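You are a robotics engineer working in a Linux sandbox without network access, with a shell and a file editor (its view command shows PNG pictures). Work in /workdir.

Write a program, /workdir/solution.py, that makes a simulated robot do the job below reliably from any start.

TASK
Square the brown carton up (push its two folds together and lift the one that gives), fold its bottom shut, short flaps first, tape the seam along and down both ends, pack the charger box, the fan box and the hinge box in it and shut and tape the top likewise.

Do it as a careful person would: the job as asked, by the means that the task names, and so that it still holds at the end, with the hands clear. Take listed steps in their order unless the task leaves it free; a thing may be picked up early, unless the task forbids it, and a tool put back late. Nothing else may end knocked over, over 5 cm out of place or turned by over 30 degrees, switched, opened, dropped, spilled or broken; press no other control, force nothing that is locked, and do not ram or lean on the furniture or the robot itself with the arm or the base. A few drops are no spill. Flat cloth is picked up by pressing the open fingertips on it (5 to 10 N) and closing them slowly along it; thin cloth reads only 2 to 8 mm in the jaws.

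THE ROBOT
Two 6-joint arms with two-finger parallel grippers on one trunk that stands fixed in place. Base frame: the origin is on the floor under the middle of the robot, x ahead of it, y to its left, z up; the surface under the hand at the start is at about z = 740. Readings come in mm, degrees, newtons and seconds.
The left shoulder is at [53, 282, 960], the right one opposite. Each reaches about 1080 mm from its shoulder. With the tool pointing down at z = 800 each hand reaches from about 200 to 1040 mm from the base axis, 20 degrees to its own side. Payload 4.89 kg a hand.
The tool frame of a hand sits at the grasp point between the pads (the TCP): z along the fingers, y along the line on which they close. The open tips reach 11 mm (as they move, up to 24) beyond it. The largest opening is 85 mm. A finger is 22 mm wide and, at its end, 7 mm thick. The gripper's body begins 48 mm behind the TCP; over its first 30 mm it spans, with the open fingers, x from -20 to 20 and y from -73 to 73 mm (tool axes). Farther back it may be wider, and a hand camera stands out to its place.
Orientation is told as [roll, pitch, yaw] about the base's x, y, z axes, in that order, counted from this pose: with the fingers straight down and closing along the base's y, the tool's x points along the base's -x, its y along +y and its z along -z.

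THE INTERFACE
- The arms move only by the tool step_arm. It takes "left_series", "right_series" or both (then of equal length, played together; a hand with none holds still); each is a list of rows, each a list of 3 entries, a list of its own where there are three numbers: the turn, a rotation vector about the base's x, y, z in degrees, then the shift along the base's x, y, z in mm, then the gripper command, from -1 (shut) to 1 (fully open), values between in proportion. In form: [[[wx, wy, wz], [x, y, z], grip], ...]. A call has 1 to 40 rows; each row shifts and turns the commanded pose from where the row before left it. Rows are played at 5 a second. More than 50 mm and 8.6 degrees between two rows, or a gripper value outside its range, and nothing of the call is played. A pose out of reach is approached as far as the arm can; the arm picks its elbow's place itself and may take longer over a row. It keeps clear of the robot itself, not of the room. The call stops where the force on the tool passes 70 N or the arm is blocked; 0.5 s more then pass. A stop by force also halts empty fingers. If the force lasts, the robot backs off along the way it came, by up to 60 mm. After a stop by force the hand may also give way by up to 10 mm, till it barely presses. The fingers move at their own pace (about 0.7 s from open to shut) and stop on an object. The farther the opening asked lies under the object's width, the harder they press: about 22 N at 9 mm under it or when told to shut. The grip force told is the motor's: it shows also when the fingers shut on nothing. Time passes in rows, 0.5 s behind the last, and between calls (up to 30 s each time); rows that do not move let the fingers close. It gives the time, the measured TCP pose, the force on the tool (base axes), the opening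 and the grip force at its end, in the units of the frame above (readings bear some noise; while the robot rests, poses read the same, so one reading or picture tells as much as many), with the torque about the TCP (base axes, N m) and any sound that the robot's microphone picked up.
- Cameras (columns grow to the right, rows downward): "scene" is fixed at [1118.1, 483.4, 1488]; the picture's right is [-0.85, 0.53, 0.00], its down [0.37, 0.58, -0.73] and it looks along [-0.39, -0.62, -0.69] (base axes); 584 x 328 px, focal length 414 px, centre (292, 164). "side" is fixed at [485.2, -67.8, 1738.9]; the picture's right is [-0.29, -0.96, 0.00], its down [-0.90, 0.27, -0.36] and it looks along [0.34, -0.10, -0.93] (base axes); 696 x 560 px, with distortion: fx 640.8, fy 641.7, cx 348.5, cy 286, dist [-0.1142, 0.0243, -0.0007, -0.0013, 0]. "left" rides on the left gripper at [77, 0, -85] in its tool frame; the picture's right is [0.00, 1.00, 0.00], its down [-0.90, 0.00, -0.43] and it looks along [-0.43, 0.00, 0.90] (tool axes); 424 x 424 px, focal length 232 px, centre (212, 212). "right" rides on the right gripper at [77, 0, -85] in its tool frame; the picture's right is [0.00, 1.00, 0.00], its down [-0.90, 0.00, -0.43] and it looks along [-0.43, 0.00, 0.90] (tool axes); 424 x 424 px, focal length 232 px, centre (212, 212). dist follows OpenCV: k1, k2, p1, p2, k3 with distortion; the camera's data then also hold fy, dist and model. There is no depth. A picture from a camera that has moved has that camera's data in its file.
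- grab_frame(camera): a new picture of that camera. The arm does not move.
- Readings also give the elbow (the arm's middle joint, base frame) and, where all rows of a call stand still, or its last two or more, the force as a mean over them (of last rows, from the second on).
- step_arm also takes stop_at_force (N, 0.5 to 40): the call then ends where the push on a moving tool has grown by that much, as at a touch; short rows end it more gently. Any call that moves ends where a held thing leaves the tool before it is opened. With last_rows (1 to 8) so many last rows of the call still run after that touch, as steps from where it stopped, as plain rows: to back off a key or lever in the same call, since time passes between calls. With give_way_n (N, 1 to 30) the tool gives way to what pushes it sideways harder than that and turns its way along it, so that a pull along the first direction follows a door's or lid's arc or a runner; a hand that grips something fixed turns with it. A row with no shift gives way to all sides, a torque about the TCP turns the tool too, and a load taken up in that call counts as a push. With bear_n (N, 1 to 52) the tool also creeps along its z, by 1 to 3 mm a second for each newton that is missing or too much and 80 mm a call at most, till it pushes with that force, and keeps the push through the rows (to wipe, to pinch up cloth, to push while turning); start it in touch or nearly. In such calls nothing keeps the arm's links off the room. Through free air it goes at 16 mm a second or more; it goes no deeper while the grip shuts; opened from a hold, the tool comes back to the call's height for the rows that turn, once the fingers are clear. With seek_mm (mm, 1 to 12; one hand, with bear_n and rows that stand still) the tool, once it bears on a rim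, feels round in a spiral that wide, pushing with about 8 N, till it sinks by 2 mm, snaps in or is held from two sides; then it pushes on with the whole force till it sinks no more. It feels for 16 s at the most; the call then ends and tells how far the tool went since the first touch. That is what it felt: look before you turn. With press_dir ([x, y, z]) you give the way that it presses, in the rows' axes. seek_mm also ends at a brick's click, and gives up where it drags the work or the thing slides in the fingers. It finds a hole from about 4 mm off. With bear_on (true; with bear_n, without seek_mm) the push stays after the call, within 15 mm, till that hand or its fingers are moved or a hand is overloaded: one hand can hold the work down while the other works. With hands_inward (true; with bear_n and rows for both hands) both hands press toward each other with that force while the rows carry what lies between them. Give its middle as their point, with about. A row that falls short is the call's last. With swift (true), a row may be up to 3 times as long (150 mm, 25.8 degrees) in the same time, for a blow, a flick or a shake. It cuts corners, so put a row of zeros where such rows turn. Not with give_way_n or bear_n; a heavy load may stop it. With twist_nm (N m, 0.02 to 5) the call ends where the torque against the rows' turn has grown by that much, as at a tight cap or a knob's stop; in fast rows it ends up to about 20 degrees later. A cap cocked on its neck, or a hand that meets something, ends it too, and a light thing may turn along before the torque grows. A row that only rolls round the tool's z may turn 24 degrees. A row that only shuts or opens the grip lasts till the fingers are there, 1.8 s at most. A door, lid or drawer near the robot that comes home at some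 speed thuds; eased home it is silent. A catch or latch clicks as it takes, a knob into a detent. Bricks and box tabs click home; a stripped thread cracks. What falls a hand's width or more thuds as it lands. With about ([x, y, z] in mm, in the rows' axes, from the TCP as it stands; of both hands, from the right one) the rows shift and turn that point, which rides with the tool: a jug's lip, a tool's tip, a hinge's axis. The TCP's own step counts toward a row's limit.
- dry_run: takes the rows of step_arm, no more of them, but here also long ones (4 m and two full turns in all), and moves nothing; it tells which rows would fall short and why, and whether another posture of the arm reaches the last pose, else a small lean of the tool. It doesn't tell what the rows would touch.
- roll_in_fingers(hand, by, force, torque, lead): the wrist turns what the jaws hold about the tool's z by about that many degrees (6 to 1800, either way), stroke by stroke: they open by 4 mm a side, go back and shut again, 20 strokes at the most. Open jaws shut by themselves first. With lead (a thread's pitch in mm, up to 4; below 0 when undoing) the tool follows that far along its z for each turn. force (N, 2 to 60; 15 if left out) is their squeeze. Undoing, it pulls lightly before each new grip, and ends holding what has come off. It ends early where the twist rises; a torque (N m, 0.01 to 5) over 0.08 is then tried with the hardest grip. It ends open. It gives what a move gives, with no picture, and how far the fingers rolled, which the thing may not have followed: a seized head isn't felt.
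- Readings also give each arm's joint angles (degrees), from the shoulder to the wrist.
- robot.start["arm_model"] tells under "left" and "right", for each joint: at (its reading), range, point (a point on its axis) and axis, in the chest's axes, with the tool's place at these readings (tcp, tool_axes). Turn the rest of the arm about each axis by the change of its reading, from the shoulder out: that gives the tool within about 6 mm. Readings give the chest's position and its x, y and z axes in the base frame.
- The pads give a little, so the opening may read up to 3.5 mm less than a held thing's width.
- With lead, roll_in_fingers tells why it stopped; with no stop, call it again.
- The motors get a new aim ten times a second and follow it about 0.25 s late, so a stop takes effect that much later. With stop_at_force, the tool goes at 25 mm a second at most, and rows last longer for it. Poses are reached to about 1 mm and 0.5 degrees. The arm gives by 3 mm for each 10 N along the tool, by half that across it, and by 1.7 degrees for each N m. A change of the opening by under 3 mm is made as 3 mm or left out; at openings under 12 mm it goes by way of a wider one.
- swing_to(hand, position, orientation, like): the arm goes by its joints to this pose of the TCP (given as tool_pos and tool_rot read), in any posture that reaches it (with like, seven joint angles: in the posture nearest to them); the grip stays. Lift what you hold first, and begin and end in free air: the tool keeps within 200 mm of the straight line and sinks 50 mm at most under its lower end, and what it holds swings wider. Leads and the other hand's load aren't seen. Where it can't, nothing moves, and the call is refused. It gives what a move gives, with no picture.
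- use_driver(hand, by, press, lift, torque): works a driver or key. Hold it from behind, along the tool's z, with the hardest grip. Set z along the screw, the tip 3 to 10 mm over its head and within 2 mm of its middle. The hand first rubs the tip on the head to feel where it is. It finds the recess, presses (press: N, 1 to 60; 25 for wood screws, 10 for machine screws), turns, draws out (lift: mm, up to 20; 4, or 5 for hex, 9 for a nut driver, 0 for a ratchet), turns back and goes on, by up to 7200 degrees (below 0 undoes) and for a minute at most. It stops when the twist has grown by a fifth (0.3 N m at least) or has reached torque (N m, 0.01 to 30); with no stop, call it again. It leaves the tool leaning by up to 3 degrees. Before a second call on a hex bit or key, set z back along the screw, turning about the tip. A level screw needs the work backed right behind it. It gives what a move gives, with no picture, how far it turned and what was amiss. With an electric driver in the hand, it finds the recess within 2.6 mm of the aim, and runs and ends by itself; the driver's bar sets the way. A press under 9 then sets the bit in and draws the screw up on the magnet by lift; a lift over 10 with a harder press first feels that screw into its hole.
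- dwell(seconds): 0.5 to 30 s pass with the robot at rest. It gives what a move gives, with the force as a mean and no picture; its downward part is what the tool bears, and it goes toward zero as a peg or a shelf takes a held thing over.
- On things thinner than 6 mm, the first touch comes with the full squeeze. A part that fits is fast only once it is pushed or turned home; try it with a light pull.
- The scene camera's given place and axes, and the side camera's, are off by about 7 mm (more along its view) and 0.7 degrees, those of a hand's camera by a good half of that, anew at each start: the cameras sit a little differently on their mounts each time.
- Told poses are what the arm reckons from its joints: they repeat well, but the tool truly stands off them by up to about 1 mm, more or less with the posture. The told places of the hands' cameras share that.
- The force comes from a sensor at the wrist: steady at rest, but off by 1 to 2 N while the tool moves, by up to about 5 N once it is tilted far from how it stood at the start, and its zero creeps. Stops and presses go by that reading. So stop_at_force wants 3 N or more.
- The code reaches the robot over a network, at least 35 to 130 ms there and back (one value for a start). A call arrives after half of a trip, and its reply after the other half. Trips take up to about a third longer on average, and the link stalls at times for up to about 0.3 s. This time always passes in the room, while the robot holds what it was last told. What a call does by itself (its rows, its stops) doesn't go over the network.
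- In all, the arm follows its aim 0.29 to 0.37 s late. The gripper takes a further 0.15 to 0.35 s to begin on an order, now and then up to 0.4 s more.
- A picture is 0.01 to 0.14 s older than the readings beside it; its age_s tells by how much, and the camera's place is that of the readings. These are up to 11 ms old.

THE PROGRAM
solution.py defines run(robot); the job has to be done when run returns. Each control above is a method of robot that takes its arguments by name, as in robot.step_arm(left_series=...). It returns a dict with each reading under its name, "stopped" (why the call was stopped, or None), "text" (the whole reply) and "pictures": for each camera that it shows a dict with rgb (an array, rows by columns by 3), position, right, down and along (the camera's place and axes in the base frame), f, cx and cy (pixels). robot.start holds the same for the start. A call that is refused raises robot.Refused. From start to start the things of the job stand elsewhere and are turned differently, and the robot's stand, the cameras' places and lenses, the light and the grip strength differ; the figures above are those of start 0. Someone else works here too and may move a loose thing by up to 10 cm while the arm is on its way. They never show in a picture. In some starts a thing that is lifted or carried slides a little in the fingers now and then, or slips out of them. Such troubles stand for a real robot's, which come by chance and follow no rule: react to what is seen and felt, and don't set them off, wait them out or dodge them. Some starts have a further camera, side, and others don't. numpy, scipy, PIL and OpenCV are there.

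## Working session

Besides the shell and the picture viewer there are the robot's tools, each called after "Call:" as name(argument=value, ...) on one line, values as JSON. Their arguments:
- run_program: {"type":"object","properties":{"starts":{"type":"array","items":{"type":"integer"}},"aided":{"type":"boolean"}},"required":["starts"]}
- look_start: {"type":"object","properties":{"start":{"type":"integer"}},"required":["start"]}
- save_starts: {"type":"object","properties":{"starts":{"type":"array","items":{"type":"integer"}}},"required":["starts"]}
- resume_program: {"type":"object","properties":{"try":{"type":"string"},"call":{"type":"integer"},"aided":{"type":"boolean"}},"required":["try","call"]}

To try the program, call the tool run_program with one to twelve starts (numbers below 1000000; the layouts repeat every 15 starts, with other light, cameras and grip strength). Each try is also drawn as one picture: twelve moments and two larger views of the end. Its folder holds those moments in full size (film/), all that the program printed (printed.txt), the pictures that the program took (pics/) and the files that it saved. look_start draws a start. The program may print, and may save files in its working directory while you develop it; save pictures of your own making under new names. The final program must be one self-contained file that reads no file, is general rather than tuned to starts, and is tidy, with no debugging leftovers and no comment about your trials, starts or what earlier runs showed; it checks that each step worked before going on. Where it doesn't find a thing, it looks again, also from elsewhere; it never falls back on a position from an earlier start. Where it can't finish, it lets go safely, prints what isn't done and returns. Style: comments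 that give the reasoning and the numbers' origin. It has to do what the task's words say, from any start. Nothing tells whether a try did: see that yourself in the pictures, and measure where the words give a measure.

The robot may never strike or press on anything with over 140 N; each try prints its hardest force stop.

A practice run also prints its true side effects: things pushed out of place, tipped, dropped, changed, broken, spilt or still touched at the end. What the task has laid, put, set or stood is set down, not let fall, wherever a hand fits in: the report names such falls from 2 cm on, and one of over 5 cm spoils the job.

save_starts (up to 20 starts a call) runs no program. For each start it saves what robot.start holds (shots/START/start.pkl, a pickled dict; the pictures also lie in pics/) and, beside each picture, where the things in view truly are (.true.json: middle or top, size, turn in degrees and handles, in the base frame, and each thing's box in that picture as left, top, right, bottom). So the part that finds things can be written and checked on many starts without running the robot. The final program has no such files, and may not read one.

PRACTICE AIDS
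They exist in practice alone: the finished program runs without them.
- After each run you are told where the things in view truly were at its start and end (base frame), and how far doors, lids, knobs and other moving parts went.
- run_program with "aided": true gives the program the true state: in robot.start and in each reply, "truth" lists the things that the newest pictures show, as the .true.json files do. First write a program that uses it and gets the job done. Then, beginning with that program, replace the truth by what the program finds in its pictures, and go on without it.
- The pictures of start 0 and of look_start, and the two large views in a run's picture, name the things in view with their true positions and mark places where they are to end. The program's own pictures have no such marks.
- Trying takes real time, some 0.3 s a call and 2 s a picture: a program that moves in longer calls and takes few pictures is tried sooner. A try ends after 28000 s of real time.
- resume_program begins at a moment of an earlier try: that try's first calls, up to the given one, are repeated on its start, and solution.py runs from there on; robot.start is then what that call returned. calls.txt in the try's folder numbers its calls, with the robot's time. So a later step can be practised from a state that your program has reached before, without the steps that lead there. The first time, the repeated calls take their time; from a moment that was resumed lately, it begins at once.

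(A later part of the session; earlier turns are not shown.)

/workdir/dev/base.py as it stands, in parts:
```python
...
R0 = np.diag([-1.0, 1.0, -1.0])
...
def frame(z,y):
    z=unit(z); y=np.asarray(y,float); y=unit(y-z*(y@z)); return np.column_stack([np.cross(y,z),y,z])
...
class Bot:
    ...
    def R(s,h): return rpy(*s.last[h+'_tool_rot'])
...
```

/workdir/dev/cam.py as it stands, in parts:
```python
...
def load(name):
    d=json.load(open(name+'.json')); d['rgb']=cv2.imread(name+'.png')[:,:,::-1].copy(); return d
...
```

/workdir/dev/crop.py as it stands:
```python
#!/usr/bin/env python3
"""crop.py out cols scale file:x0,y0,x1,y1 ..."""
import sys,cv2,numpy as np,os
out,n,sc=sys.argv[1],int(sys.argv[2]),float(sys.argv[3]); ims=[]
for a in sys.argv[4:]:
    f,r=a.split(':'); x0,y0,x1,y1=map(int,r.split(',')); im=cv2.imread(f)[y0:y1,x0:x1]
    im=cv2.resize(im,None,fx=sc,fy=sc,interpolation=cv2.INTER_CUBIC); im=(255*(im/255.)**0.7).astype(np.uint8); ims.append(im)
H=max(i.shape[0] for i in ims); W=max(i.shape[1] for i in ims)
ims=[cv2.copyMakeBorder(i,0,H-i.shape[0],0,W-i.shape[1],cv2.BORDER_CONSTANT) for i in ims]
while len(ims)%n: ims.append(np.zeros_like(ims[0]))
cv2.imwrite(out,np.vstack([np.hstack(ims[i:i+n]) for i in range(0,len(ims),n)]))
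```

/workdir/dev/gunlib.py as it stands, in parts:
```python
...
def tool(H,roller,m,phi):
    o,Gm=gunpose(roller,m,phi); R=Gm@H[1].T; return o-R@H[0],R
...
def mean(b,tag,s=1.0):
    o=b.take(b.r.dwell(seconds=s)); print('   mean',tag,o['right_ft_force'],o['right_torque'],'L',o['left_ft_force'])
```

```bash
mkdir -p /workdir/src; cd /workdir; cat > src/a_base.py <<'E'
"""Square up the flat carton, close and tape its bottom, pack the three boxes, close and tape its top.

Units are mm, degrees and newtons, in the robot's base frame.  Things are found with the two hand
cameras by fitting their outlines; heights and the last millimetres come from the wrist's force.
"""
from typing import NamedTuple

import cv2
import numpy as np
from scipy.optimize import minimize
from scipy.spatial.transform import Rotation

X, Y, Z = np.eye(3)
HANDS = ('left', 'right')
TABLE = 740.0                       # height of the bench, from the task


class Trouble(Exception):
    """A step has not worked."""


# ---------------------------------------------------------------- geometry

def vec(*values):
    return np.array(values, float)


def unit(v):
    return v / np.linalg.norm(v)


def cos_sin(degrees):
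    return np.cos(np.radians(degrees)), np.sin(np.radians(degrees))


def heading(yaw):
    """The level direction at this yaw."""
    return vec(*cos_sin(yaw), 0)


def yaw_of(direction):
    return np.degrees(np.arctan2(direction[1], direction[0]))


def wrap(degrees, period=360):
    return (degrees + period / 2) % period - period / 2


def turn(axis, degrees):
    return Rotation.from_rotvec(unit(axis) * np.radians(degrees)).as_matrix()


def turn_between(R0, R1):
    """The rotation vector, in degrees, that takes R0 to R1."""
    return np.degrees(Rotation.from_matrix(R1 @ R0.T).as_rotvec())


def tilted(direction, toward, degrees):
    """A direction leant by so many degrees toward another one, square to it."""
    c, s = cos_sin(degrees)
    return direction * c + toward * s


def tool_axes(fingers, camera_side):
    """Tool axes with z along `fingers` and x, where the camera stands out, toward `camera_side`."""
    z = unit(fingers)
    x = unit(camera_side - z * (camera_side @ z))
    return np.column_stack([x, np.cross(z, x), z])


def cuboid(low, high):
    return np.array([(x, y, z) for x in (low[0], high[0]) for y in (low[1], high[1]) for z in (low[2], high[2])], float)


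class Pose(NamedTuple):
    """A place and three axes (the columns of R)."""
    p: np.ndarray
    R: np.ndarray

    @staticmethod
    def level(x, y, yaw, z=TABLE):
        return Pose(vec(x, y, z), turn(Z, yaw))

    @staticmethod
    def placing(local, point, R):
        """The pose with axes R whose own point `local` lies at `point`."""
        return Pose(point - R @ local, R)

    def __add__(self, shift):
        return Pose(self.p + shift, self.R)

    def __matmul__(self, inner):
        return Pose(self.at(inner.p), self.R @ inner.R)

    def at(self, local):
        return self.p + np.asarray(local, float) @ self.R.T

    def local(self, point):
        return (point - self.p) @ self.R

    def inverse(self):
        return Pose(-self.p @ self.R, self.R.T)

    @property
    def yaw(self):
        return yaw_of(self.R[:, 0])


def best_near(score, start, steps):
    """The arguments near `start` at which `score` is highest; `steps` gives their scales."""
    best, steps = np.array(start, float), np.array(steps, float)
    for scale in (1.0, 0.3):                # the second round gets out of a collapsed simplex
        simplex = np.vstack([np.zeros(len(best)), np.eye(len(best)) * scale])
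        found = minimize(lambda k: -score(best + k * steps), simplex[0], method='Nelder-Mead',
                         options=dict(initial_simplex=simplex, xatol=0.02, fatol=np.inf, maxfev=400))
        best = best + found.x * steps
    return best
E
cat > src/d_view.py <<'E'


# ---------------------------------------------------------------- pictures

CAMERA_AT = vec(77, 0, -85)         # in the tool frame, from the task
CAMERA_AXES = tool_axes(vec(-0.43, 0, 0.9027), X)

# Colours as (log red/green, log blue/green) against the grey of the bench, and the spread of hue allowed.
COLOURS = {'brown': ((0.25, -0.32), 20), 'red': ((0.90, -0.08), 22),
           'yellow': ((0.15, -1.10), 13), 'blue': ((-0.50, 0.46), 22)}


def looking(eye, target, top):
    """The tool pose that puts the camera at `eye`, aimed at `target`, with `top` upward in its picture."""
    return Pose.placing(CAMERA_AT, eye, tool_axes(target - eye, top) @ CAMERA_AXES.T)


class View:
    """A hand camera's picture, with the camera's true place and its colour cast taken out."""
    FINE = 3                                # outlines are drawn at a third of a pixel

    def __init__(self, picture, shift=np.zeros(3), cast=None):
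        self.axes = np.column_stack([picture[k] for k in ('right', 'down', 'along')]).astype(float)
        self.eye = vec(*picture['position']) + shift
        self.focal, self.centre = picture['f'], vec(picture['cx'], picture['cy']) - 0.5
        log = np.log(cv2.GaussianBlur(picture['rgb'].astype(np.float32), (0, 0), 0.6) + 4)
        chroma = log[..., [0, 2]] - log[..., [1]]
        self.bright = log[..., 1]
        plain = (self.bright > np.log(60)) & (np.linalg.norm(chroma - (0 if cast is None else cast), axis=2) < 0.25)
        self.cast = np.median(chroma[plain], axis=0) if cast is None else cast
        self.chroma = chroma - self.cast
        self.grey = np.median(self.bright[plain]) if plain.mean() > 0.05 else np.median(self.bright)
        # The grippers are black: wide patches under 45 % of the bench's brightness hide what is behind.
        dark = (log.max(axis=2) < self.grey - 0.8) & (np.linalg.norm(self.chroma, axis=2) < 0.22)
        self.hidden = cv2.dilate(cv2.morphologyEx(dark.astype(np.uint8), cv2.MORPH_OPEN, np.ones((7, 7))),
                                 np.ones((5, 5))) > 0

    def pixels(self, points, shift=0):
        local = (points - self.eye - shift) @ self.axes
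        return self.centre + self.focal * local[..., :2] / np.maximum(local[..., 2:], 1)

    def sample(self, image, pixels, outside=0.0):
        u, v = np.moveaxis(np.atleast_3d(pixels.astype(np.float32).T).T, -1, 0)
        return cv2.remap(image, u, v, cv2.INTER_LINEAR, borderValue=float(outside))

    def likeness(self, colour):
        """+1 where the picture has this colour, -1 where it has not, 0 where nothing is seen."""
        if colour == 'white':
            # White card is 20 to 50 % brighter than the bench round it; a closing takes out its print.
            small = cv2.resize(np.exp(self.bright).clip(0, 255).astype(np.uint8), None, fx=0.25, fy=0.25)
            around = np.log(cv2.resize(cv2.medianBlur(small, 61), self.bright.shape[::-1]).astype(np.float32) + 1)
            share = (cv2.morphologyEx(self.bright, cv2.MORPH_CLOSE, np.ones((7, 7))) - around) / 0.3
            share[np.linalg.norm(self.chroma, axis=2) > 0.15] = 0
        else:
            chroma, spread = COLOURS[colour]
            share = self.chroma @ np.float32(chroma) / np.dot(chroma, chroma)
            hue = np.degrees(np.arctan2(self.chroma[..., 1], self.chroma[..., 0]))
            share[np.abs(wrap(hue - yaw_of(chroma))) > spread] = 0
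        return np.where(self.hidden, 0, np.clip(4 * share - 2, -1, 1)).astype(np.float32)

    def from_above(self, image, low, high, z, step, outside=0.0):
        """The image as a map of the level z: rows run along x and columns along y from `low`."""
        x, y = np.meshgrid(np.arange(low[0], high[0], step), np.arange(low[1], high[1], step), indexing='ij')
        return self.sample(image, self.pixels(np.dstack([x, y, np.full_like(x, z, float)])), outside)

    def outline(self, parts, corner, shape):
        """The silhouette of convex parts, each given by its corners, in a window of fine pixels."""
        mask = np.zeros(shape, np.uint8)
        for part in parts:
            fine = (self.pixels(part) - corner + 0.5) * self.FINE - 0.5
            cv2.fillConvexPoly(mask, cv2.convexHull(np.round(fine.clip(-2e4, 2e4) * 16).astype(np.int32)), 1, shift=4)
        return mask

    def fit(self, likeness, model, start, steps):
        """Moves model(arguments), a list of convex parts, till it covers the colour best.

        Gives the arguments and how well they agree with the picture: the colour's mean likeness inside
        the silhouette less that in a rim round it, halved, so 1 at best.  What is out of sight counts as 0.
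        """
        pixels = self.pixels(np.vstack(model(np.array(start, float))))
        size = likeness.shape[::-1]
        low = np.clip(pixels.min(axis=0) - 40, 0, size).astype(int)
        high = np.clip(pixels.max(axis=0) + 40, 0, size).astype(int)
        if np.any(high - low < 8):
            return np.array(start, float), 0.0
        window = cv2.resize(likeness[low[1]:high[1], low[0]:high[0]], None, fx=self.FINE, fy=self.FINE)

        def covered(arguments):
            mask = self.outline(model(arguments), low, window.shape)
            return cv2.mean(window, mask)[0] * cv2.countNonZero(mask)

        best = best_near(covered, start, steps)
        inside = self.outline(model(best), low, window.shape)
        rim = cv2.dilate(inside, np.ones((9 * self.FINE,) * 2)) - cv2.dilate(inside, np.ones((3 * self.FINE,) * 2))
        seen = (window != 0).astype(np.uint8)
        return best, (cv2.mean(window, inside & seen)[0] - cv2.mean(window, rim & seen)[0]) / 2


def camera_shift(view, tool, gap):
    """How far the camera truly sits from its told place, in tool axes, from its own open pads.

    A pad is 22 wide, 7 thick and 37 long and ends 11 beyond the TCP.  Its end and its far edge stand
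    dark against the room, and at 11 cm a pixel is half a millimetre.
    """
    points, outward = [], []
    for side in (-1, 1):
        y = side * gap / 2
        for a, b, out in (((11, y + side, 11), (11, y + 6 * side, 11), Z),
                          ((8, y, 11), (-8, y, 11), Z - side * Y),
                          ((-11, y, 6), (-11, y, -22), -side * Y)):
            points += list(np.linspace(a, b, 12))
            along = unit(np.diff(view.pixels(tool.at([a, b])), axis=0)[0])
            normal = vec(along[1], -along[0])
            outward += [normal * np.sign(normal @ np.diff(view.pixels(tool.at([a, a + out])), axis=0)[0])] * 12
    points, outward = tool.at(points), np.array(outward)
    light = np.exp(view.bright - view.grey).clip(0.4, 0.8)

    def contrast(shift, reach):
        pixels = view.pixels(points, tool.R @ shift)
        return sum((view.sample(light, pixels + k * outward) - view.sample(light, pixels - k * outward)).mean()
                   for k in reach)

    grid = [CAMERA_AXES @ vec(x, y, z) for x in range(-9, 10, 3) for y in range(-9, 10, 3) for z in range(-28, 29, 4)]
    shift = max(grid, key=lambda s: contrast(s, (2, 5)))
    shift = best_near(lambda s: contrast(s, (1, 2, 4)), shift, (2, 2, 2))
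    return best_near(lambda s: contrast(s, (0.7, 1.4)), shift, (0.5, 0.5, 0.5))
E
cat > dev/v.py <<'E'
import json,glob,pickle,time
for f in sorted(glob.glob('/workdir/src/*.py')): exec(compile(open(f).read(),f,'exec'))
np.set_printoptions(precision=1,suppress=True,linewidth=200)
def loadpic(name):
    d=json.load(open(name+'.json')); d['rgb']=cv2.imread(name+'.png')[:,:,::-1].copy(); return d
def toolof(pic):
    ax=np.column_stack([-np.array(pic['down']),pic['right'],pic['along']]); R=Rotation.from_matrix(ax@CAMERA_AXES.T).as_matrix()
    return Pose(vec(*pic['position'])-R@CAMERA_AT,R)
def truth(name):
    d=json.load(open(name+'.true.json'))
    return {t['name']:t for t in d} if isinstance(d,list) else d
def draw(view,pic,parts,sc=2,im=None,col=(0,255,0)):
    if im is None: im=cv2.resize((255*(pic['rgb'][:,:,::-1]/255.)**0.75).astype(np.uint8),None,fx=sc,fy=sc,interpolation=cv2.INTER_CUBIC)
    for p in parts: cv2.polylines(im,[cv2.convexHull(np.round(((view.pixels(p)+0.5)*sc-0.5).clip(-1e4,1e4)*16).astype(np.int32))],True,col,1,cv2.LINE_AA,shift=4)
    return im
def mont(ims,n,out='/workdir/tmp/a.png'):
    ims=list(ims)
    while len(ims)%n: ims.append(np.zeros_like(ims[0]))
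    cv2.imwrite(out,np.vstack([np.hstack(ims[i:i+n]) for i in range(0,len(ims),n)]))
E
python3 - <<'E'
exec(open('dev/v.py').read())
ims=[]
for s in range(4):
  for h in 'lr':
    out=[]
    for k in '01':
        pic=loadpic(f'runs/032_start{s}/{h}{k}'); v=View(pic); T=toolof(pic); t=time.time(); sh=camera_shift(v,T,85.2); out.append(sh)
    print(s,h,*out,'cam',CAMERA_AXES.T@sh,round(time.time()-t,2))
    v=View(pic,T.R@sh)
    if s in(0,2): ims.append(draw(v,pic,[T.at(cuboid((-11,k*42.6,-26),(11,k*49.6,11))) for k in(-1,1)],3)[690:1140,150:1050])
mont(ims,2)
S=[]
for i in range(15):
  for h in HANDS:
    pic=loadpic(f'shots/{i}/pics/000_{h}'); S.append(CAMERA_AXES.T@camera_shift(View(pic),toolof(pic),85.2))
S=np.array(S); print(S.T,S.mean(0),S.std(0))
E
```

```text
0 l [ 2.3 -2.6 -3.3] [ 2.4 -2.4 -3.7] cam [ 0.6 -2.4 -4.4] 0.11
0 r [ 4.8 -3.5 -4.8] [ 6.8 -2.6 -7.1] cam [ 3.1 -2.6 -9.3] 0.11
1 l [0.9 2.6 3.4] [0.6 2.5 3.3] cam [2.  2.5 2.7] 0.12
1 r [1.8 2.7 1.6] [2.  1.3 0.9] cam [ 2.2  1.3 -0.1] 0.11
2 l [ 1.8 -2.7  1.2] [ 0.6 -2.3  0.3] cam [ 0.6 -2.3  0. ] 0.11
2 r [-4.2  2.5 13.1] [-4.2  2.5 13.2] cam [ 1.9  2.5 13.7] 0.11
3 l [-2.7  0.9 -1.1] [-5.4  1.4 -1.4] cam [-5.5  1.4  1. ] 0.11
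3 r [ 0.1 -1.5 -0.3] [ 0.4 -1.5 -0.5] cam [ 0.1 -1.5 -0.7] 0.09
[[  0.2   2.7   1.9   2.7   2.2   2.1  -5.    0.1  -1.7   1.2   2.   -2.7  -0.7   4.7  -0.7   5.1   2.2   1.9   4.6  -0.3   4.6  -2.8   2.7   5.1   0.5   4.3   3.6   2.6   5.7   3.6]
 [ -2.9  -2.5   2.5   2.   -1.5   2.2   1.4  -1.2   5.5   3.6   1.1   0.8   0.8   2.7  -1.8  -0.8   7.9  -1.9   6.5   0.9  -0.8   1.4   0.4  -1.5  -6.7  -1.9  -2.7  -2.4  -0.1   0.2]
 [ -3.5  -9.2   3.   -1.4   1.2  12.4   1.1  -0.6   7.8  -0.   -3.7   1.3   2.4  -2.3  -3.8  -8.1 -14.3   2.1  -0.8   7.5   7.1  -8.   -7.2  -8.8   0.9  -8.8   1.7   1.7  10.3  -2.3]] [ 1.8  0.4 -0.7] [2.6 3.  6.1]
```

View /workdir/tmp/a.png

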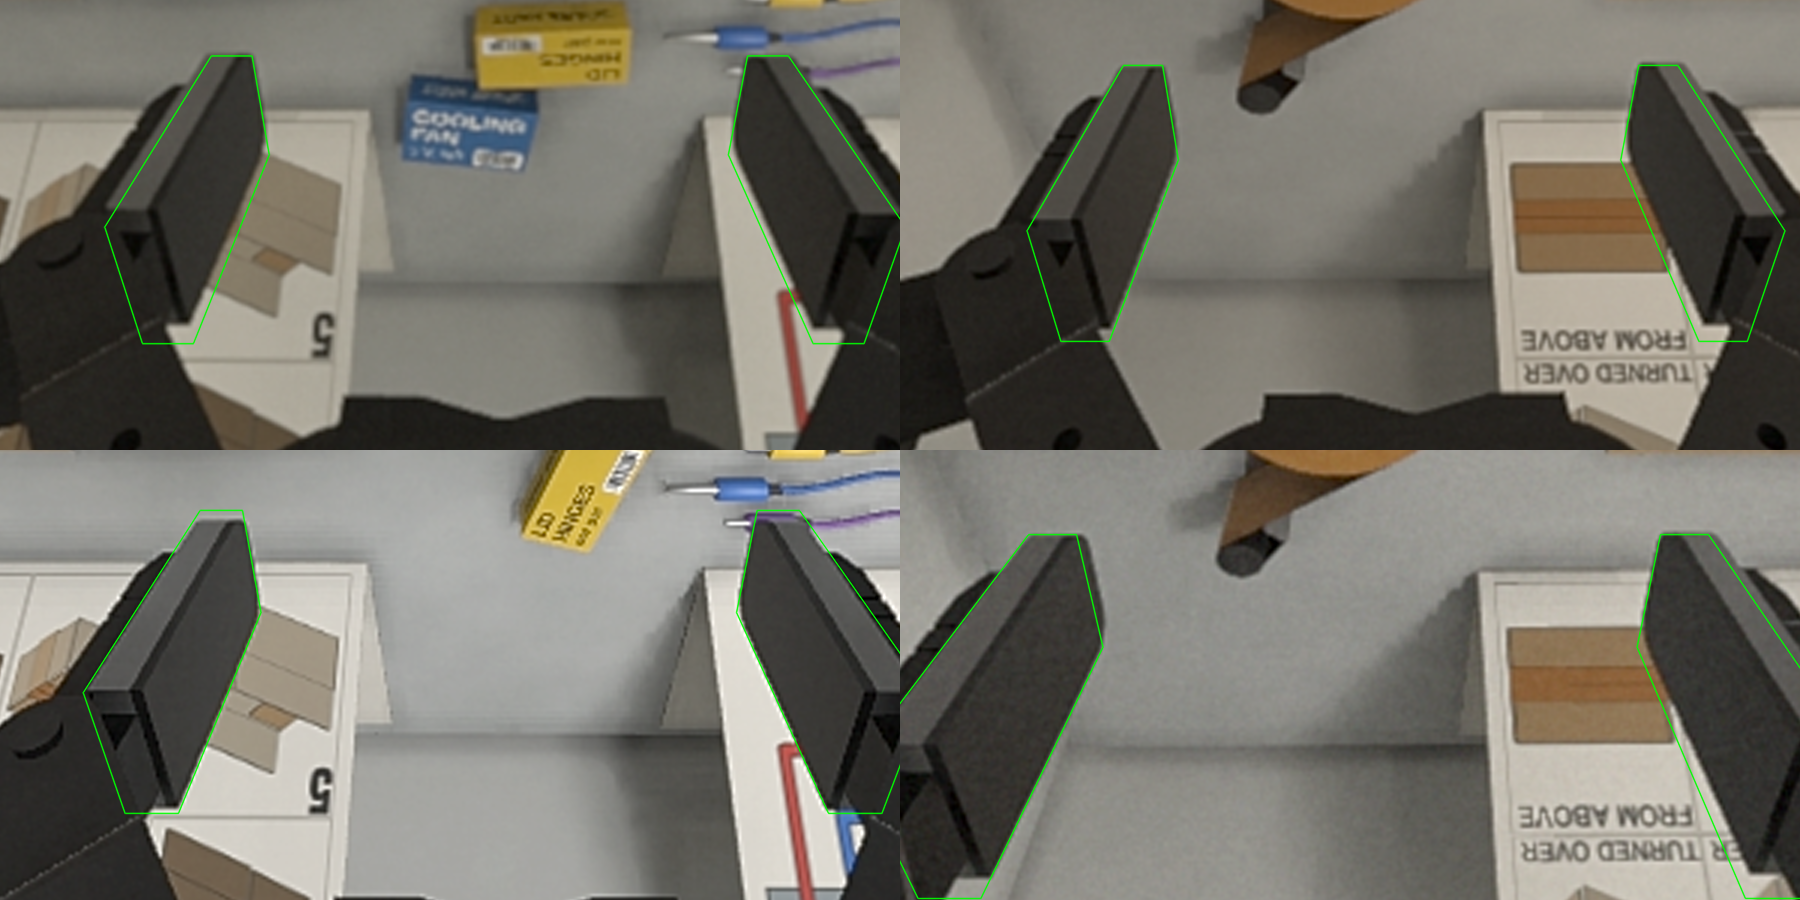

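```bash
cd /workdir; python3 dev/crop.py tmp/a.png 3 5 runs/032_start2/l1.png:60,235,180,365 runs/032_start1/r1.png:50,235,170,365 runs/032_start2/r1.png:20,235,140,365 
```

```text
(no output)
```

View /workdir/tmp/a.png

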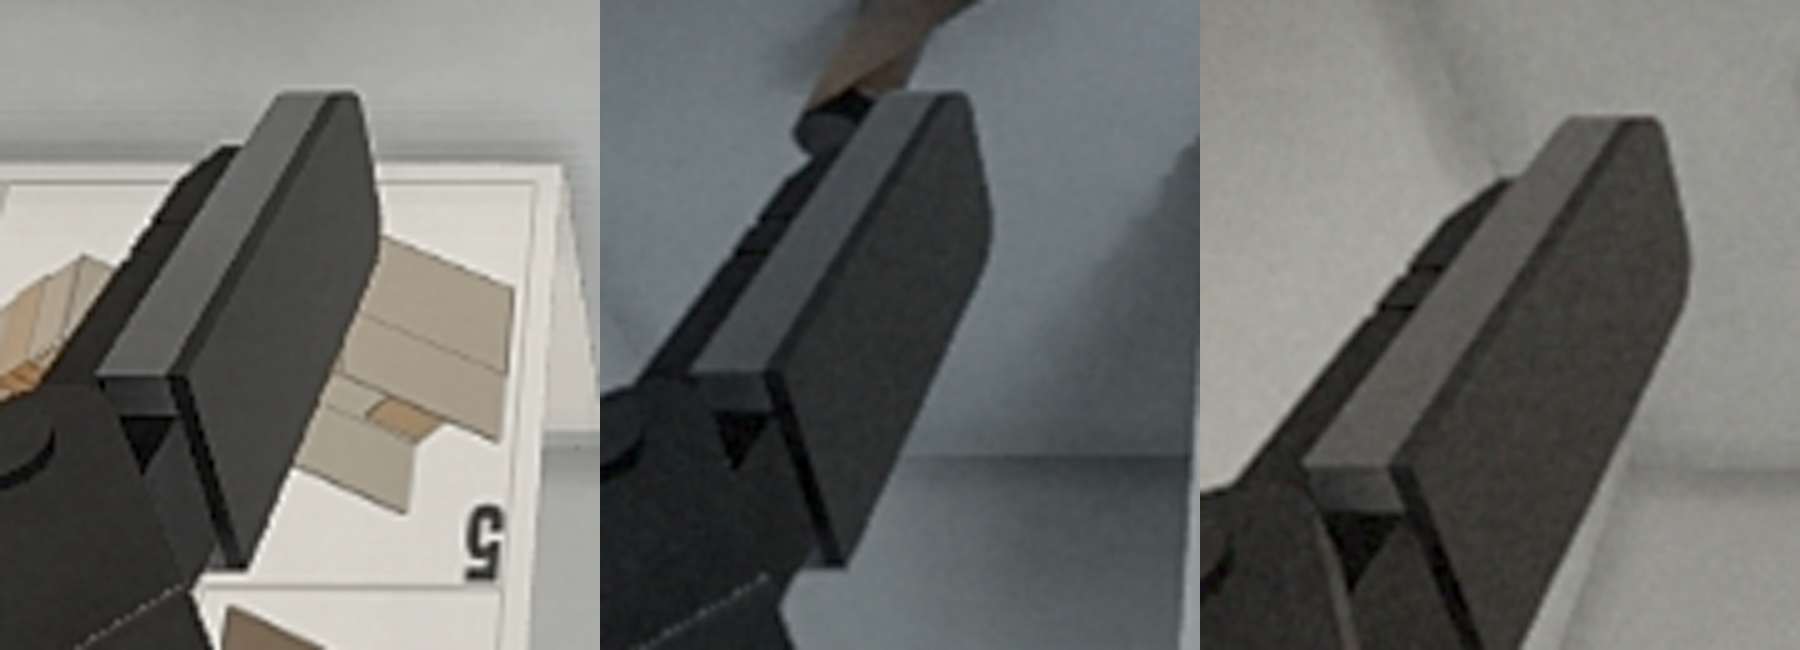

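```bash
cd /workdir; python3 - <<'E'
exec(open('dev/v.py').read())
def shift2(view,tool,geo,start=None):
    g,gr,zt,zr,w,t=geo
    points, outward = [], []
    for side in (-1, 1):
        y=side*g; yr=side*gr; yy=lambda z: side*(g+(gr-g)*(zt-z)/(zt-zr))
        for a,b,out in (((w,y+side,zt),(w,y+6*side,zt),Z),((8,y,zt),(-8,y,zt),Z-side*Y),((-w,yy(6),6),(-w,yy(-22),-22),-side*Y),
                        ((w,yy(8)+side*t,8),(w,yy(-22)+side*t,-22),side*Y),((w,yr+2*side,zr),(w,yr+6*side,zr),Z)):
            points += list(np.linspace(a, b, 12))
            along = unit(np.diff(view.pixels(tool.at([a, b])), axis=0)[0]); normal = vec(along[1], -along[0])
            outward += [normal * np.sign(normal @ np.diff(view.pixels(tool.at([a, a + out])), axis=0)[0])] * 12
    points, outward = tool.at(points), np.array(outward)
    def contrast(shift, reach):
        pixels = view.pixels(points, tool.R @ shift)
        return sum(np.tanh(2*(view.sample(view.bright, pixels + k * outward) - view.sample(view.bright, pixels - k * outward))).mean() for k in reach)
    if start is None:
        grid = [CAMERA_AXES @ vec(x, y, z) for x in range(-10, 11, 2) for y in range(-10, 11, 2) for z in range(-27, 28, 3)]
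        start = max(grid, key=lambda s: contrast(s, (3,)))
        start = best_near(lambda s: contrast(s, (1, 2.5)), start, (1,1,2))
    s=best_near(lambda s: contrast(s, (0.8,)), start, (0.3, 0.3, 0.5)); return s,contrast(s,(0.8,))
names=[f'runs/032_start{s}/{h}{k}' for s in range(4) for h in 'lr' for k in '01']+[f'shots/{i}/pics/000_{h}' for i in range(4,15) for h in HANDS]
D=[(View(p),toolof(p)) for p in map(loadpic,names)]
geo=vec(42.6,42.6,11,-26,11,1.2); S=[shift2(v,T,geo)[0] for v,T in D]
def sc(k):
    G=vec(42.6,k[0],11,k[1],k[2],k[3]); return np.mean([shift2(v,T,G,s)[1] for (v,T),s in list(zip(D,S))[:16:2]])
k=best_near(sc,(42.6,-26,11,1.2),(0.5,1,0.5,0.3)); print(np.round(k,2).tolist(),sc(k),sc((42.6,-26,11,1.2)))
geo=vec(42.6,k[0],11,k[1],k[2],k[3]); R=[shift2(v,T,geo) for v,T in D]; S=np.array([r[0] for r in R]); print(S[:16].reshape(8,6)); print(np.round([r[1] for r in R],2).tolist())
U=np.vstack([S[:16:2],S[16:]]); print('tool mean',U.mean(0),'cam',(U@CAMERA_AXES).mean(0),(U@CAMERA_AXES).std(0))
E
```

```text
[42.56, -26.34, 10.53, 1.66] 0.6644432 0.6433095
[[ 0.7 -2.2 -2.2  0.8 -2.2 -2.3]
 [ 5.1 -3.  -5.8  4.7 -3.  -7.9]
 [-0.9  3.   3.1 -0.8  3.   3.1]
 [ 1.2  2.1  1.4  1.2  2.   1.3]
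 [ 0.1 -2.2 -0.3  0.6 -2.2 -0.5]
 [-5.1  1.8 13.3 -5.2  1.7 13.6]
 [-4.4  1.6  1.1 -4.3  1.7  0.9]
 [-1.4 -1.7 -1.6 -0.9 -1.7  0.2]]
[0.6800000071525574, 0.6299999952316284, 0.6100000143051147, 0.6600000262260437, 0.699999988079071, 0.6499999761581421, 0.6399999856948853, 0.6299999952316284, 0.7400000095367432, 0.7599999904632568, 0.550000011920929, 0.5899999737739563, 0.6600000262260437, 0.5600000023841858, 0.5899999737739563, 0.6100000143051147, 0.5600000023841858, 0.5899999737739563, 0.7099999785423279, 0.6700000166893005, 0.7099999785423279, 0.5799999833106995, 0.6100000143051147, 0.6299999952316284, 0.5, 0.5400000214576721, 0.6200000047683716, 0.6200000047683716, 0.7200000286102295, 0.6600000262260437, 0.6100000143051147, 0.6399999856948853, 0.75, 0.6299999952316284, 0.5899999737739563, 0.6499999761581421, 0.7200000286102295, 0.5799999833106995]
tool mean [0.7 0.  0.9] cam [1.  0.  0.5] [2.8 2.6 5.4]
```

```bash
cd /workdir; python3 - <<'E'
import re
s=open('src/d_view.py').read(); i=s.index('def camera_shift')
s=s[:i]+'''def camera_shift(pictures):
    """How far a camera truly sits from its told place, in tool axes, from pictures of its own open pads.

    A pad's dark face is 21 by 37 mm, lies 42.6 off the middle and ends 11 beyond the TCP; its grey back is
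    5 thick.  At 11 cm a pixel is half a millimetre, so these edges give the place to about a millimetre.
    """
    view = View(pictures[0])
    tool = Pose.placing(CAMERA_AT, view.eye, view.axes @ (CAMERA_AXES @ turn(Z, 90)).T)
    points, to_light = [], []
    for side in (vec(1, 1, 1), vec(1, -1, 1)):
        for start, end, lighter in (((10.5, 43.6, 11), (10.5, 48.6, 11), Z), ((8, 42.6, 11), (-8, 42.6, 11), Z - Y),
                                    ((-10.5, 42.6, 6), (-10.5, 42.6, -22), -Y), ((10.5, 44.3, 8), (10.5, 44.3, -22), Y),
                                    ((10.5, 44.6, -26.3), (10.5, 48.6, -26.3), Z)):
            a, b, beside = view.pixels(tool.at(np.array([start, end, start + lighter]) * side))
            normal = unit(vec(b[1] - a[1], a[0] - b[0]))
            points += list(tool.at(np.linspace(start, end, 12) * side))
            to_light += [normal * np.sign(normal @ (beside - a))] * 12
    points, to_light = np.array(points), np.array(to_light)
    bright = np.mean([View(picture).bright for picture in pictures], axis=0)    # the pads stay, the room blurs

    def contrast(shift, *reaches):
        pixels = view.pixels(points, tool.R @ shift)
        return sum(np.tanh(2 * (view.sample(bright, pixels + k * to_light) - view.sample(bright, pixels - k * to_light))).mean()
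                   for k in reaches)

    grid = [CAMERA_AXES @ vec(x, y, z) for x in range(-12, 13, 2) for y in range(-12, 13, 2) for z in range(-27, 28, 3)]
    shift = best_near(lambda s: contrast(s, 1, 2.5), max(grid, key=lambda s: contrast(s, 3)), (1, 1, 2))
    return best_near(lambda s: contrast(s, 0.8), shift, (0.3, 0.3, 0.5)) - vec(0.6, 0, 0.6)   # blur widens the pads
'''
open('src/d_view.py','w').write(s)
E
cat >> dev/v.py <<'E'
_cal={}
def cview(d,n):
    h=n[0]
    if (d,h) not in _cal:
        P=[loadpic(f'{d}/{h}{k}') for k in '01']; _cal[d,h]=(camera_shift(P),View(P[0]).cast)
    pic=loadpic(f'{d}/{n}'); sh,cast=_cal[d,h]; return View(pic,toolof(pic).R@sh,cast),pic
E
python3 - <<'E'
exec(open('dev/v.py').read())
ims=[]
for s,z in((0,787),(0,798),(2,787),(2,798)):
    v,pic=cview(f'runs/032_start{s}','r1'); print(_cal[f'runs/032_start{s}','r'][0],truth(f'runs/032_start{s}/r1').get('red tape gun'))
    G=Pose.level(717,-598,5,z); U,W=np.meshgrid(np.arange(-80,260,.4),np.arange(100,-70,-.4))
    im=v.sample(pic['rgb'][:,:,::-1].copy(),v.pixels(G.at(np.dstack([U,W,0*U])))); im=(255*(im/255.)**.7).astype(np.uint8)
    for u in range(-60,260,20): cv2.line(im,(int((u+80)/.4),0),(int((u+80)/.4),999),(0,255,0) if u%100==0 else (90,160,90),1)
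    for w in range(-60,100,20): cv2.line(im,(0,int((100-w)/.4)),(999,int((100-w)/.4)),(0,255,0) if w==0 else (90,160,90),1)
    ims.append(im)
mont(ims,2)
E
```

```text
[ 4.6 -3.  -6.5] {'name': 'red tape gun', 'centre': [809.0, -573.0, 769.0], 'size': [307.0, 125.0, 58.0], 'yaw': 5.0, 'tilt': 0, 'foot_top_z': [740.0, 798.0], 'handles': [[717.0, -598.0, 769.0]]}
[ 4.6 -3.  -6.5] {'name': 'red tape gun', 'centre': [809.0, -573.0, 769.0], 'size': [307.0, 125.0, 58.0], 'yaw': 5.0, 'tilt': 0, 'foot_top_z': [740.0, 798.0], 'handles': [[717.0, -598.0, 769.0]]}
[-5.9  1.7 13. ] {'name': 'red tape gun', 'centre': [809.0, -573.0, 769.0], 'size': [307.0, 125.0, 58.0], 'yaw': 5.0, 'tilt': 0, 'foot_top_z': [740.0, 798.0], 'handles': [[717.0, -598.0, 769.0]]}
[-5.9  1.7 13. ] {'name': 'red tape gun', 'centre': [809.0, -573.0, 769.0], 'size': [307.0, 125.0, 58.0], 'yaw': 5.0, 'tilt': 0, 'foot_top_z': [740.0, 798.0], 'handles': [[717.0, -598.0, 769.0]]}
```

View /workdir/tmp/a.png

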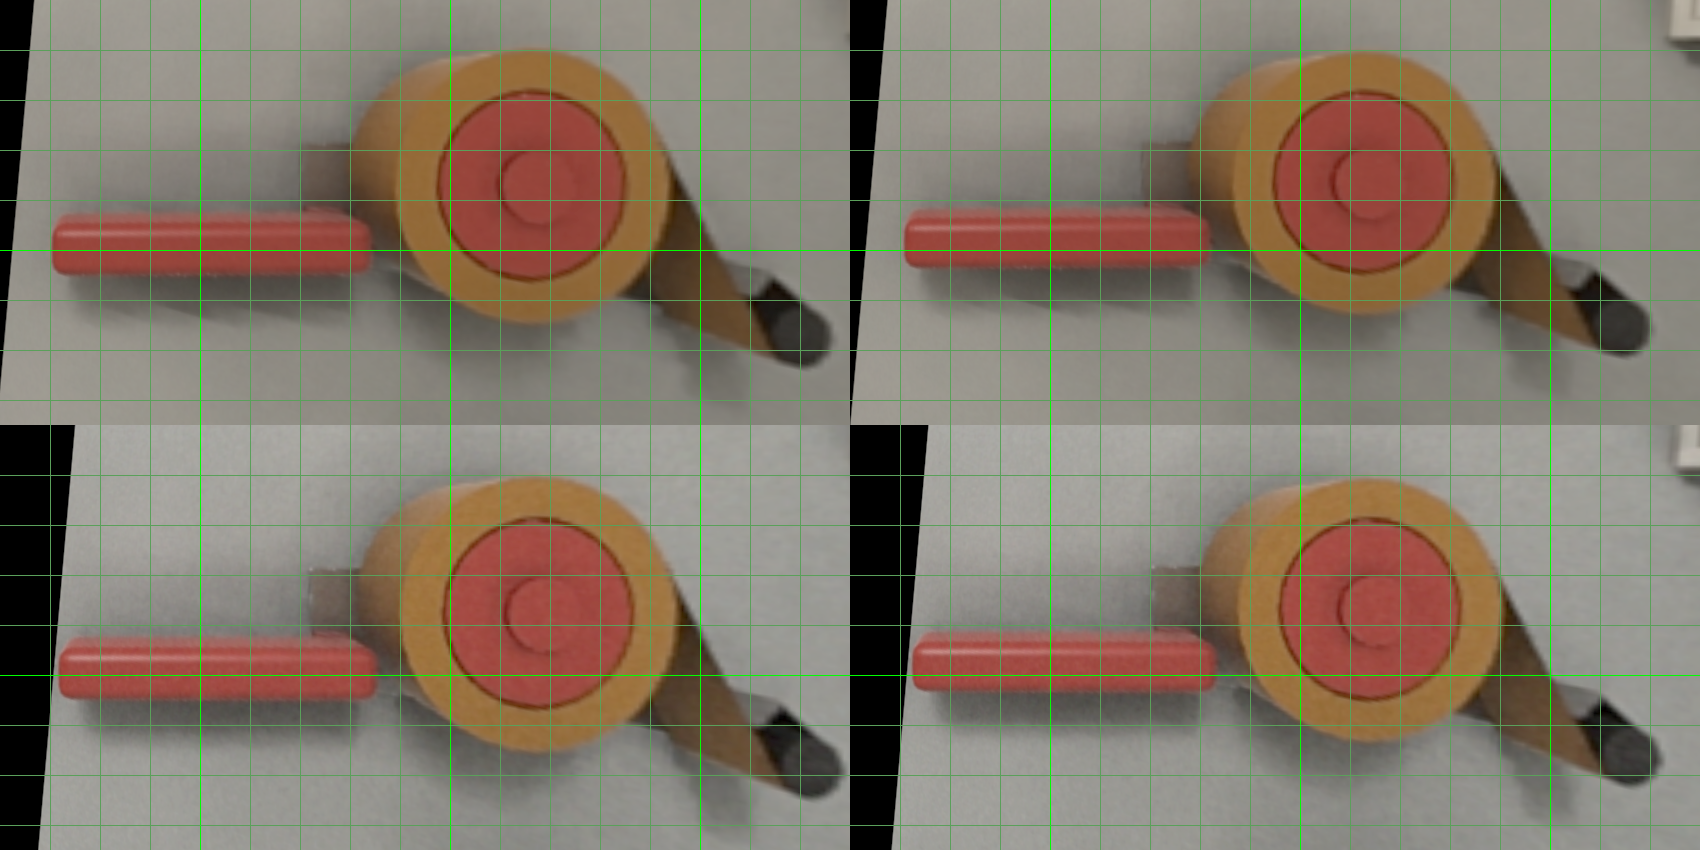

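```bash
cd /workdir; cat > src/e_things.py <<'E'


# ---------------------------------------------------------------- the things

class Shape(NamedTuple):
    """What is seen of a thing: convex parts of one colour, in its own frame, which stands on the bench."""
    colour: str
    parts: list
    top: float                      # the height of its main outline
    period: int = 360               # it looks the same after this turn


def disc(x, y, z, radius):
    return np.array([vec(x, y, z) + radius * heading(angle) for angle in range(0, 360, 15)])


# The carton, as measured.  Its frame has x along the long walls and y across them.
BOARD = 3.3
LONG, WIDE = 220.0, 150.0           # inside
HALF_LONG, HALF_WIDE = LONG / 2 + BOARD, WIDE / 2 + BOARD
SHORT_HINGE, LONG_HINGE = 47.0, 51.0        # from the walls' middle to the creases of the flaps
FLAP = 76.0
RIM = LONG_HINGE + BOARD / 2        # from the walls' middle to a shut face
ON_FLAPS = LONG_HINGE + FLAP        # height of the middle when it stands on its open flaps

# Flat, it is two layers, each a long and a short wall with their flaps; the origin is the left fold.
FLAT = Shape('brown', [cuboid((0, -ON_FLAPS, 0), (LONG, ON_FLAPS, 3.3)),
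                       cuboid((LONG, -123, 3), (LONG + WIDE, 123, 6)),
                       cuboid((0, -123, 4), (WIDE, 123, 8)),
                       cuboid((WIDE, -ON_FLAPS, 9), (LONG + WIDE, ON_FLAPS, 12.6))], 8)

# The boxes, in the order of packing: the biggest lies lowest.  Only the top of the white one is
# brighter than the bench.
BOX_SIZE = {'charger box': vec(100, 55, 36), 'fan box': vec(80, 56, 24), 'hinge box': vec(85, 42, 26)}
BOX_COLOUR = {'charger box': 'white', 'fan box': 'blue', 'hinge box': 'yellow'}


def box_shape(name, size):
    foot = size[2] if BOX_COLOUR[name] == 'white' else 0
    return Shape(BOX_COLOUR[name], [cuboid((-size[0] / 2, -size[1] / 2, foot), size * (0.5, 0.5, 1))], size[2], 180)


# The tape gun lies on its side.  Its frame has the origin in the middle of the handle, x toward the
# roller and z along the roller's axle.  The handle and the hub of the roll are red.
GUN_MIDDLE = 29.0                   # height of the handle's middle over the bench
ROLLER, ROLLER_RADIUS = vec(235.4, -33.7, 0), 11.0
GUN_RED = [np.vstack([cuboid((-60, -11, -11), (60, 11, 11)), cuboid((-57, -5, -18), (57, 5, 18))]), disc(125, 25, 24.5, 37.5)]
GUN = Shape('red', [part + GUN_MIDDLE * Z for part in GUN_RED], 48)


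def fit_on_bench(view, shape, guess):
    """The level pose near `guess` at which the shape is seen, and how well it agrees (1 at best)."""
    likeness = view.likeness(shape.colour)
    size = np.ptp(np.vstack(shape.parts), axis=0).max()

    def model(k):
        pose = Pose.level(*k, guess.p[2])
        return [pose.at(part) for part in shape.parts]

    found = vec(*guess.p[:2], guess.yaw)
    for _ in range(4):                      # a fit looks only 40 pixels round its start
        start = found
        found, agreement = view.fit(likeness, model, start, (6, 6, 700 / size))
        if np.linalg.norm(found[:2] - start[:2]) < 12:
            break
    return Pose.level(*found, guess.p[2]), agreement


def search_bench(view, shape, low=(540, -800), high=(1120, 300), yaws=None):
    """Looks for a low thing anywhere between two corners, by laying its plan over a map of its colour."""
    step = 4.0
    plan = np.vstack(shape.parts)[:, :2]
    middle = vec(*(plan.min(axis=0) + plan.max(axis=0)) / 2, 0)
    reach = int(np.linalg.norm(plan - middle[:2], axis=1).max() / step) + 5
    chart = view.from_above(view.likeness(shape.colour), low, high, TABLE + shape.top, step)
    found = []
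    for yaw in range(0, shape.period, 10) if yaws is None else yaws:
        inside = np.zeros((2 * reach + 1,) * 2, np.uint8)
        for part in shape.parts:
            cells = ((part - middle) @ turn(Z, yaw).T)[:, 1::-1] / step + reach
            cv2.fillConvexPoly(inside, cv2.convexHull(np.round(cells * 16).astype(np.int32)), 1, shift=4)
        rim = cv2.dilate(inside, np.ones((7, 7))) - inside
        score = cv2.filter2D(chart, -1, inside / inside.sum() - rim / rim.sum(), borderType=cv2.BORDER_CONSTANT)
        cell = np.unravel_index(score.argmax(), score.shape)
        found.append((score.max(), Pose.placing(middle, vec(*(low + step * vec(*cell)), TABLE), turn(Z, yaw))))
    found.sort(key=lambda item: -item[0])
    return max((fit_on_bench(view, shape, pose) for _, pose in found[:3]), key=lambda item: item[1])


def step_along_x(view, low, high):
    """The x, between two corners, at which the bench's level turns lighter across the whole strip."""
    plain = np.where(view.hidden | (np.linalg.norm(view.chroma, axis=2) > 0.15), np.nan, view.bright)
    chart = view.from_above(plain.astype(np.float32), low, high, TABLE, 2.0, np.nan)
    rise = np.nan_to_num(chart[4:] - chart[:-4]).clip(-0.2, 0.2).mean(axis=1)
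    return low[0] + 2.0 * (rise.argmax() + 2), rise.max()
E
python3 - <<'E'
exec(open('dev/v.py').read())
ims=[]
for s in range(4):
    d=f'runs/032_start{s}'; T={}
    for f in glob.glob(d+'/*.true.json'): T.update(json.load(open(f)))
    for n in('r0','r1','r2','l0','l1','l2'):
        v,pic=cview(d,n); out=f'{s} {n}'; im=None; t0=time.time()
        if n in('r0','r2','l0'):
            P,q=search_bench(v,FLAT,yaws=range(-130,-49,10)); t=T['brown carton']; out+=f" flat {(P.at((110,0,0))-t['centre'])[:2]} {wrap(P.yaw-t['yaw']):.1f} q{q:.2f}"; im=draw(v,pic,[P.at(p) for p in FLAT.parts],1,im)
        if n in('r0','r1'):
            P,q=search_bench(v,GUN); t=T.get('red tape gun'); out+=f" gun {P.p[:2]} {P.yaw:.1f} q{q:.2f}"+(f" d{(P.p-t['handles'][0])[:2]} {P.yaw-t['yaw']:.1f}" if t else ''); im=draw(v,pic,[P.at(p) for p in GUN.parts],1,im)
        if n=='r0':
            e=step_along_x(v,(540,-600),(720,-100)); out+=f' edge {vec(*e)} leaf {vec(*step_along_x(v,(e[0]+250,-450),(e[0]+480,-150)))}'
        if n[0]=='l':
            for b in BOX_SIZE:
                sh=box_shape(b,BOX_SIZE[b]); P,q=search_bench(v,sh); t=T[b]; out+=f" | {b[:3]} {(P.p-t['centre'])[:2]} {wrap(P.yaw-t['yaw'],180):.1f} q{q:.2f}"; im=draw(v,pic,[P.at(p) for p in sh.parts],1,im)
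        print(out,f'{time.time()-t0:.1f}s')
E
```

```text
0 r0 flat [-1.3 -3.7] -0.0 q0.97 gun [ 720.9 -598.2] 5.7 q0.90 d[ 3.9 -0.2] 0.7 edge [600.    0.2] leaf [1020.     0.2] 0.6s
0 r1 gun [ 720.3 -598.4] 5.6 q0.85 d[ 3.3 -0.4] 0.6 0.2s
0 r2 flat [-0.6 -2.3] 0.1 q0.97 0.6s
0 l0 flat [1.8 0.8] -0.2 q0.97 | cha [0.4 2. ] -0.5 q0.97 | fan [1.6 1.2] -0.4 q0.48 | hin [0.8 1.5] -0.9 q0.75 1.2s
0 l1 | cha [0.5 1.2] 0.4 q0.95 | fan [-0.3  0.1] -0.9 q0.51 | hin [-0.5 -0. ] -0.2 q0.81 0.7s
0 l2 | cha [ 339.6 -240.4] -19.5 q0.59 | fan [0.3 1. ] -0.6 q0.55 | hin [0.3 0.4] -0.3 q0.83 0.6s
1 r0 flat [ 4.1 -1.2] 0.0 q0.97 gun [ 720.2 -711.9] 8.2 q0.92 d[8.2 3.1] 0.2 edge [602.    0.2] leaf [1002.     0.2] 0.7s
1 r1 gun [ 717.6 -713.2] 8.1 q0.89 d[5.6 1.8] 0.1 0.2s
1 r2 flat [ 3. -0.] 0.3 q0.97 0.5s
1 l0 flat [2.9 1. ] -0.4 q0.98 | cha [ 321.1 -346.7] -65.1 q0.63 | fan [1.7 2.5] -1.6 q0.58 | hin [2.7 1.4] 3.0 q0.78 0.6s
1 l1 | cha [1.2 2.4] -0.1 q0.87 | fan [0.8 1.7] -0.8 q0.65 | hin [1.8 0.7] 4.2 q0.80 0.4s
1 l2 | cha [367.9  64.6] -18.9 q0.40 | fan [1.3 2.2] -0.7 q0.68 | hin [1.1 0.9] 0.6 q0.83 0.4s
2 r0 flat [ 3.7 -4.8] -0.0 q0.96 gun [ 723.7 -599.5] 5.4 q0.90 d[ 6.7 -1.5] 0.4 edge [604.    0.2] leaf [1028.     0.2] 0.6s
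2 r1 gun [ 722.7 -598.6] 5.4 q0.85 d[ 5.7 -0.6] 0.4 0.2s
2 r2 flat [ 3.1 -2.3] -0.2 q0.96 0.8s
2 l0 flat [1.7 0.1] 0.1 q0.97 | cha [0.  1.7] 0.1 q0.94 | fan [0.5 1.9] 0.4 q0.63 | hin [0.4 2.1] 3.6 q0.77 0.8s
2 l1 | cha [0.1 0.9] 0.4 q0.96 | fan [1.  0.9] 0.1 q0.65 | hin [0.4 1.3] 3.1 q0.80 0.4s
2 l2 | cha [ 342.7 -200.2] -83.9 q0.60 | fan [0.5 0.5] 0.7 q0.68 | hin [1.4 1.5] 1.3 q0.81 0.4s
3 r0 flat [-0.2 -0.5] 0.6 q0.97 gun [ 761.  -655.1] 13.8 q0.91 d[7.  0.9] 0.8 edge [600.    0.1] leaf [1000.     0.1] 0.7s
3 r1 gun [ 759.9 -655. ] 13.8 q0.87 d[5.9 1. ] 0.8 0.3s
3 r2 flat [ 0.  -0.9] 0.5 q0.98 0.6s
3 l0 flat [0.2 0.1] -0.1 q0.98 | cha [0.3 2.3] 0.4 q0.96 | fan [1.3 2.4] 1.1 q0.57 | hin [2.2 2.7] -2.8 q0.77 0.8s
3 l1 | cha [-0.4  0.9] -0.3 q0.95 | fan [0.3 1.9] 1.0 q0.59 | hin [0.8 1.2] -2.4 q0.80 0.5s
3 l2 | cha [380.8  64.5] -31.4 q0.62 | fan [1.1 1.5] -0.3 q0.65 | hin [1.2 1.4] -1.6 q0.82 0.5s
```

```bash
cd /workdir; python3 - <<'E'
exec(open('dev/v.py').read())
ims=[]
for s,n in((1,'l0'),(1,'l1'),(2,'l0'),(3,'l1')):
    v,pic=cview(f'runs/032_start{s}',n); ims+=[np.repeat(((v.likeness('white')+1)*127).astype(np.uint8)[...,None],3,2)]
for s,n in((1,'l0'),(1,'l1'),(2,'l0'),(3,'l1')):
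    v,pic=cview(f'runs/032_start{s}',n); ims+=[np.repeat(((v.bright-v.grey+.4)*280).clip(0,255).astype(np.uint8)[...,None],3,2)]
mont([i[:300] for i in ims],4)
E
```

```text
(no output)
```

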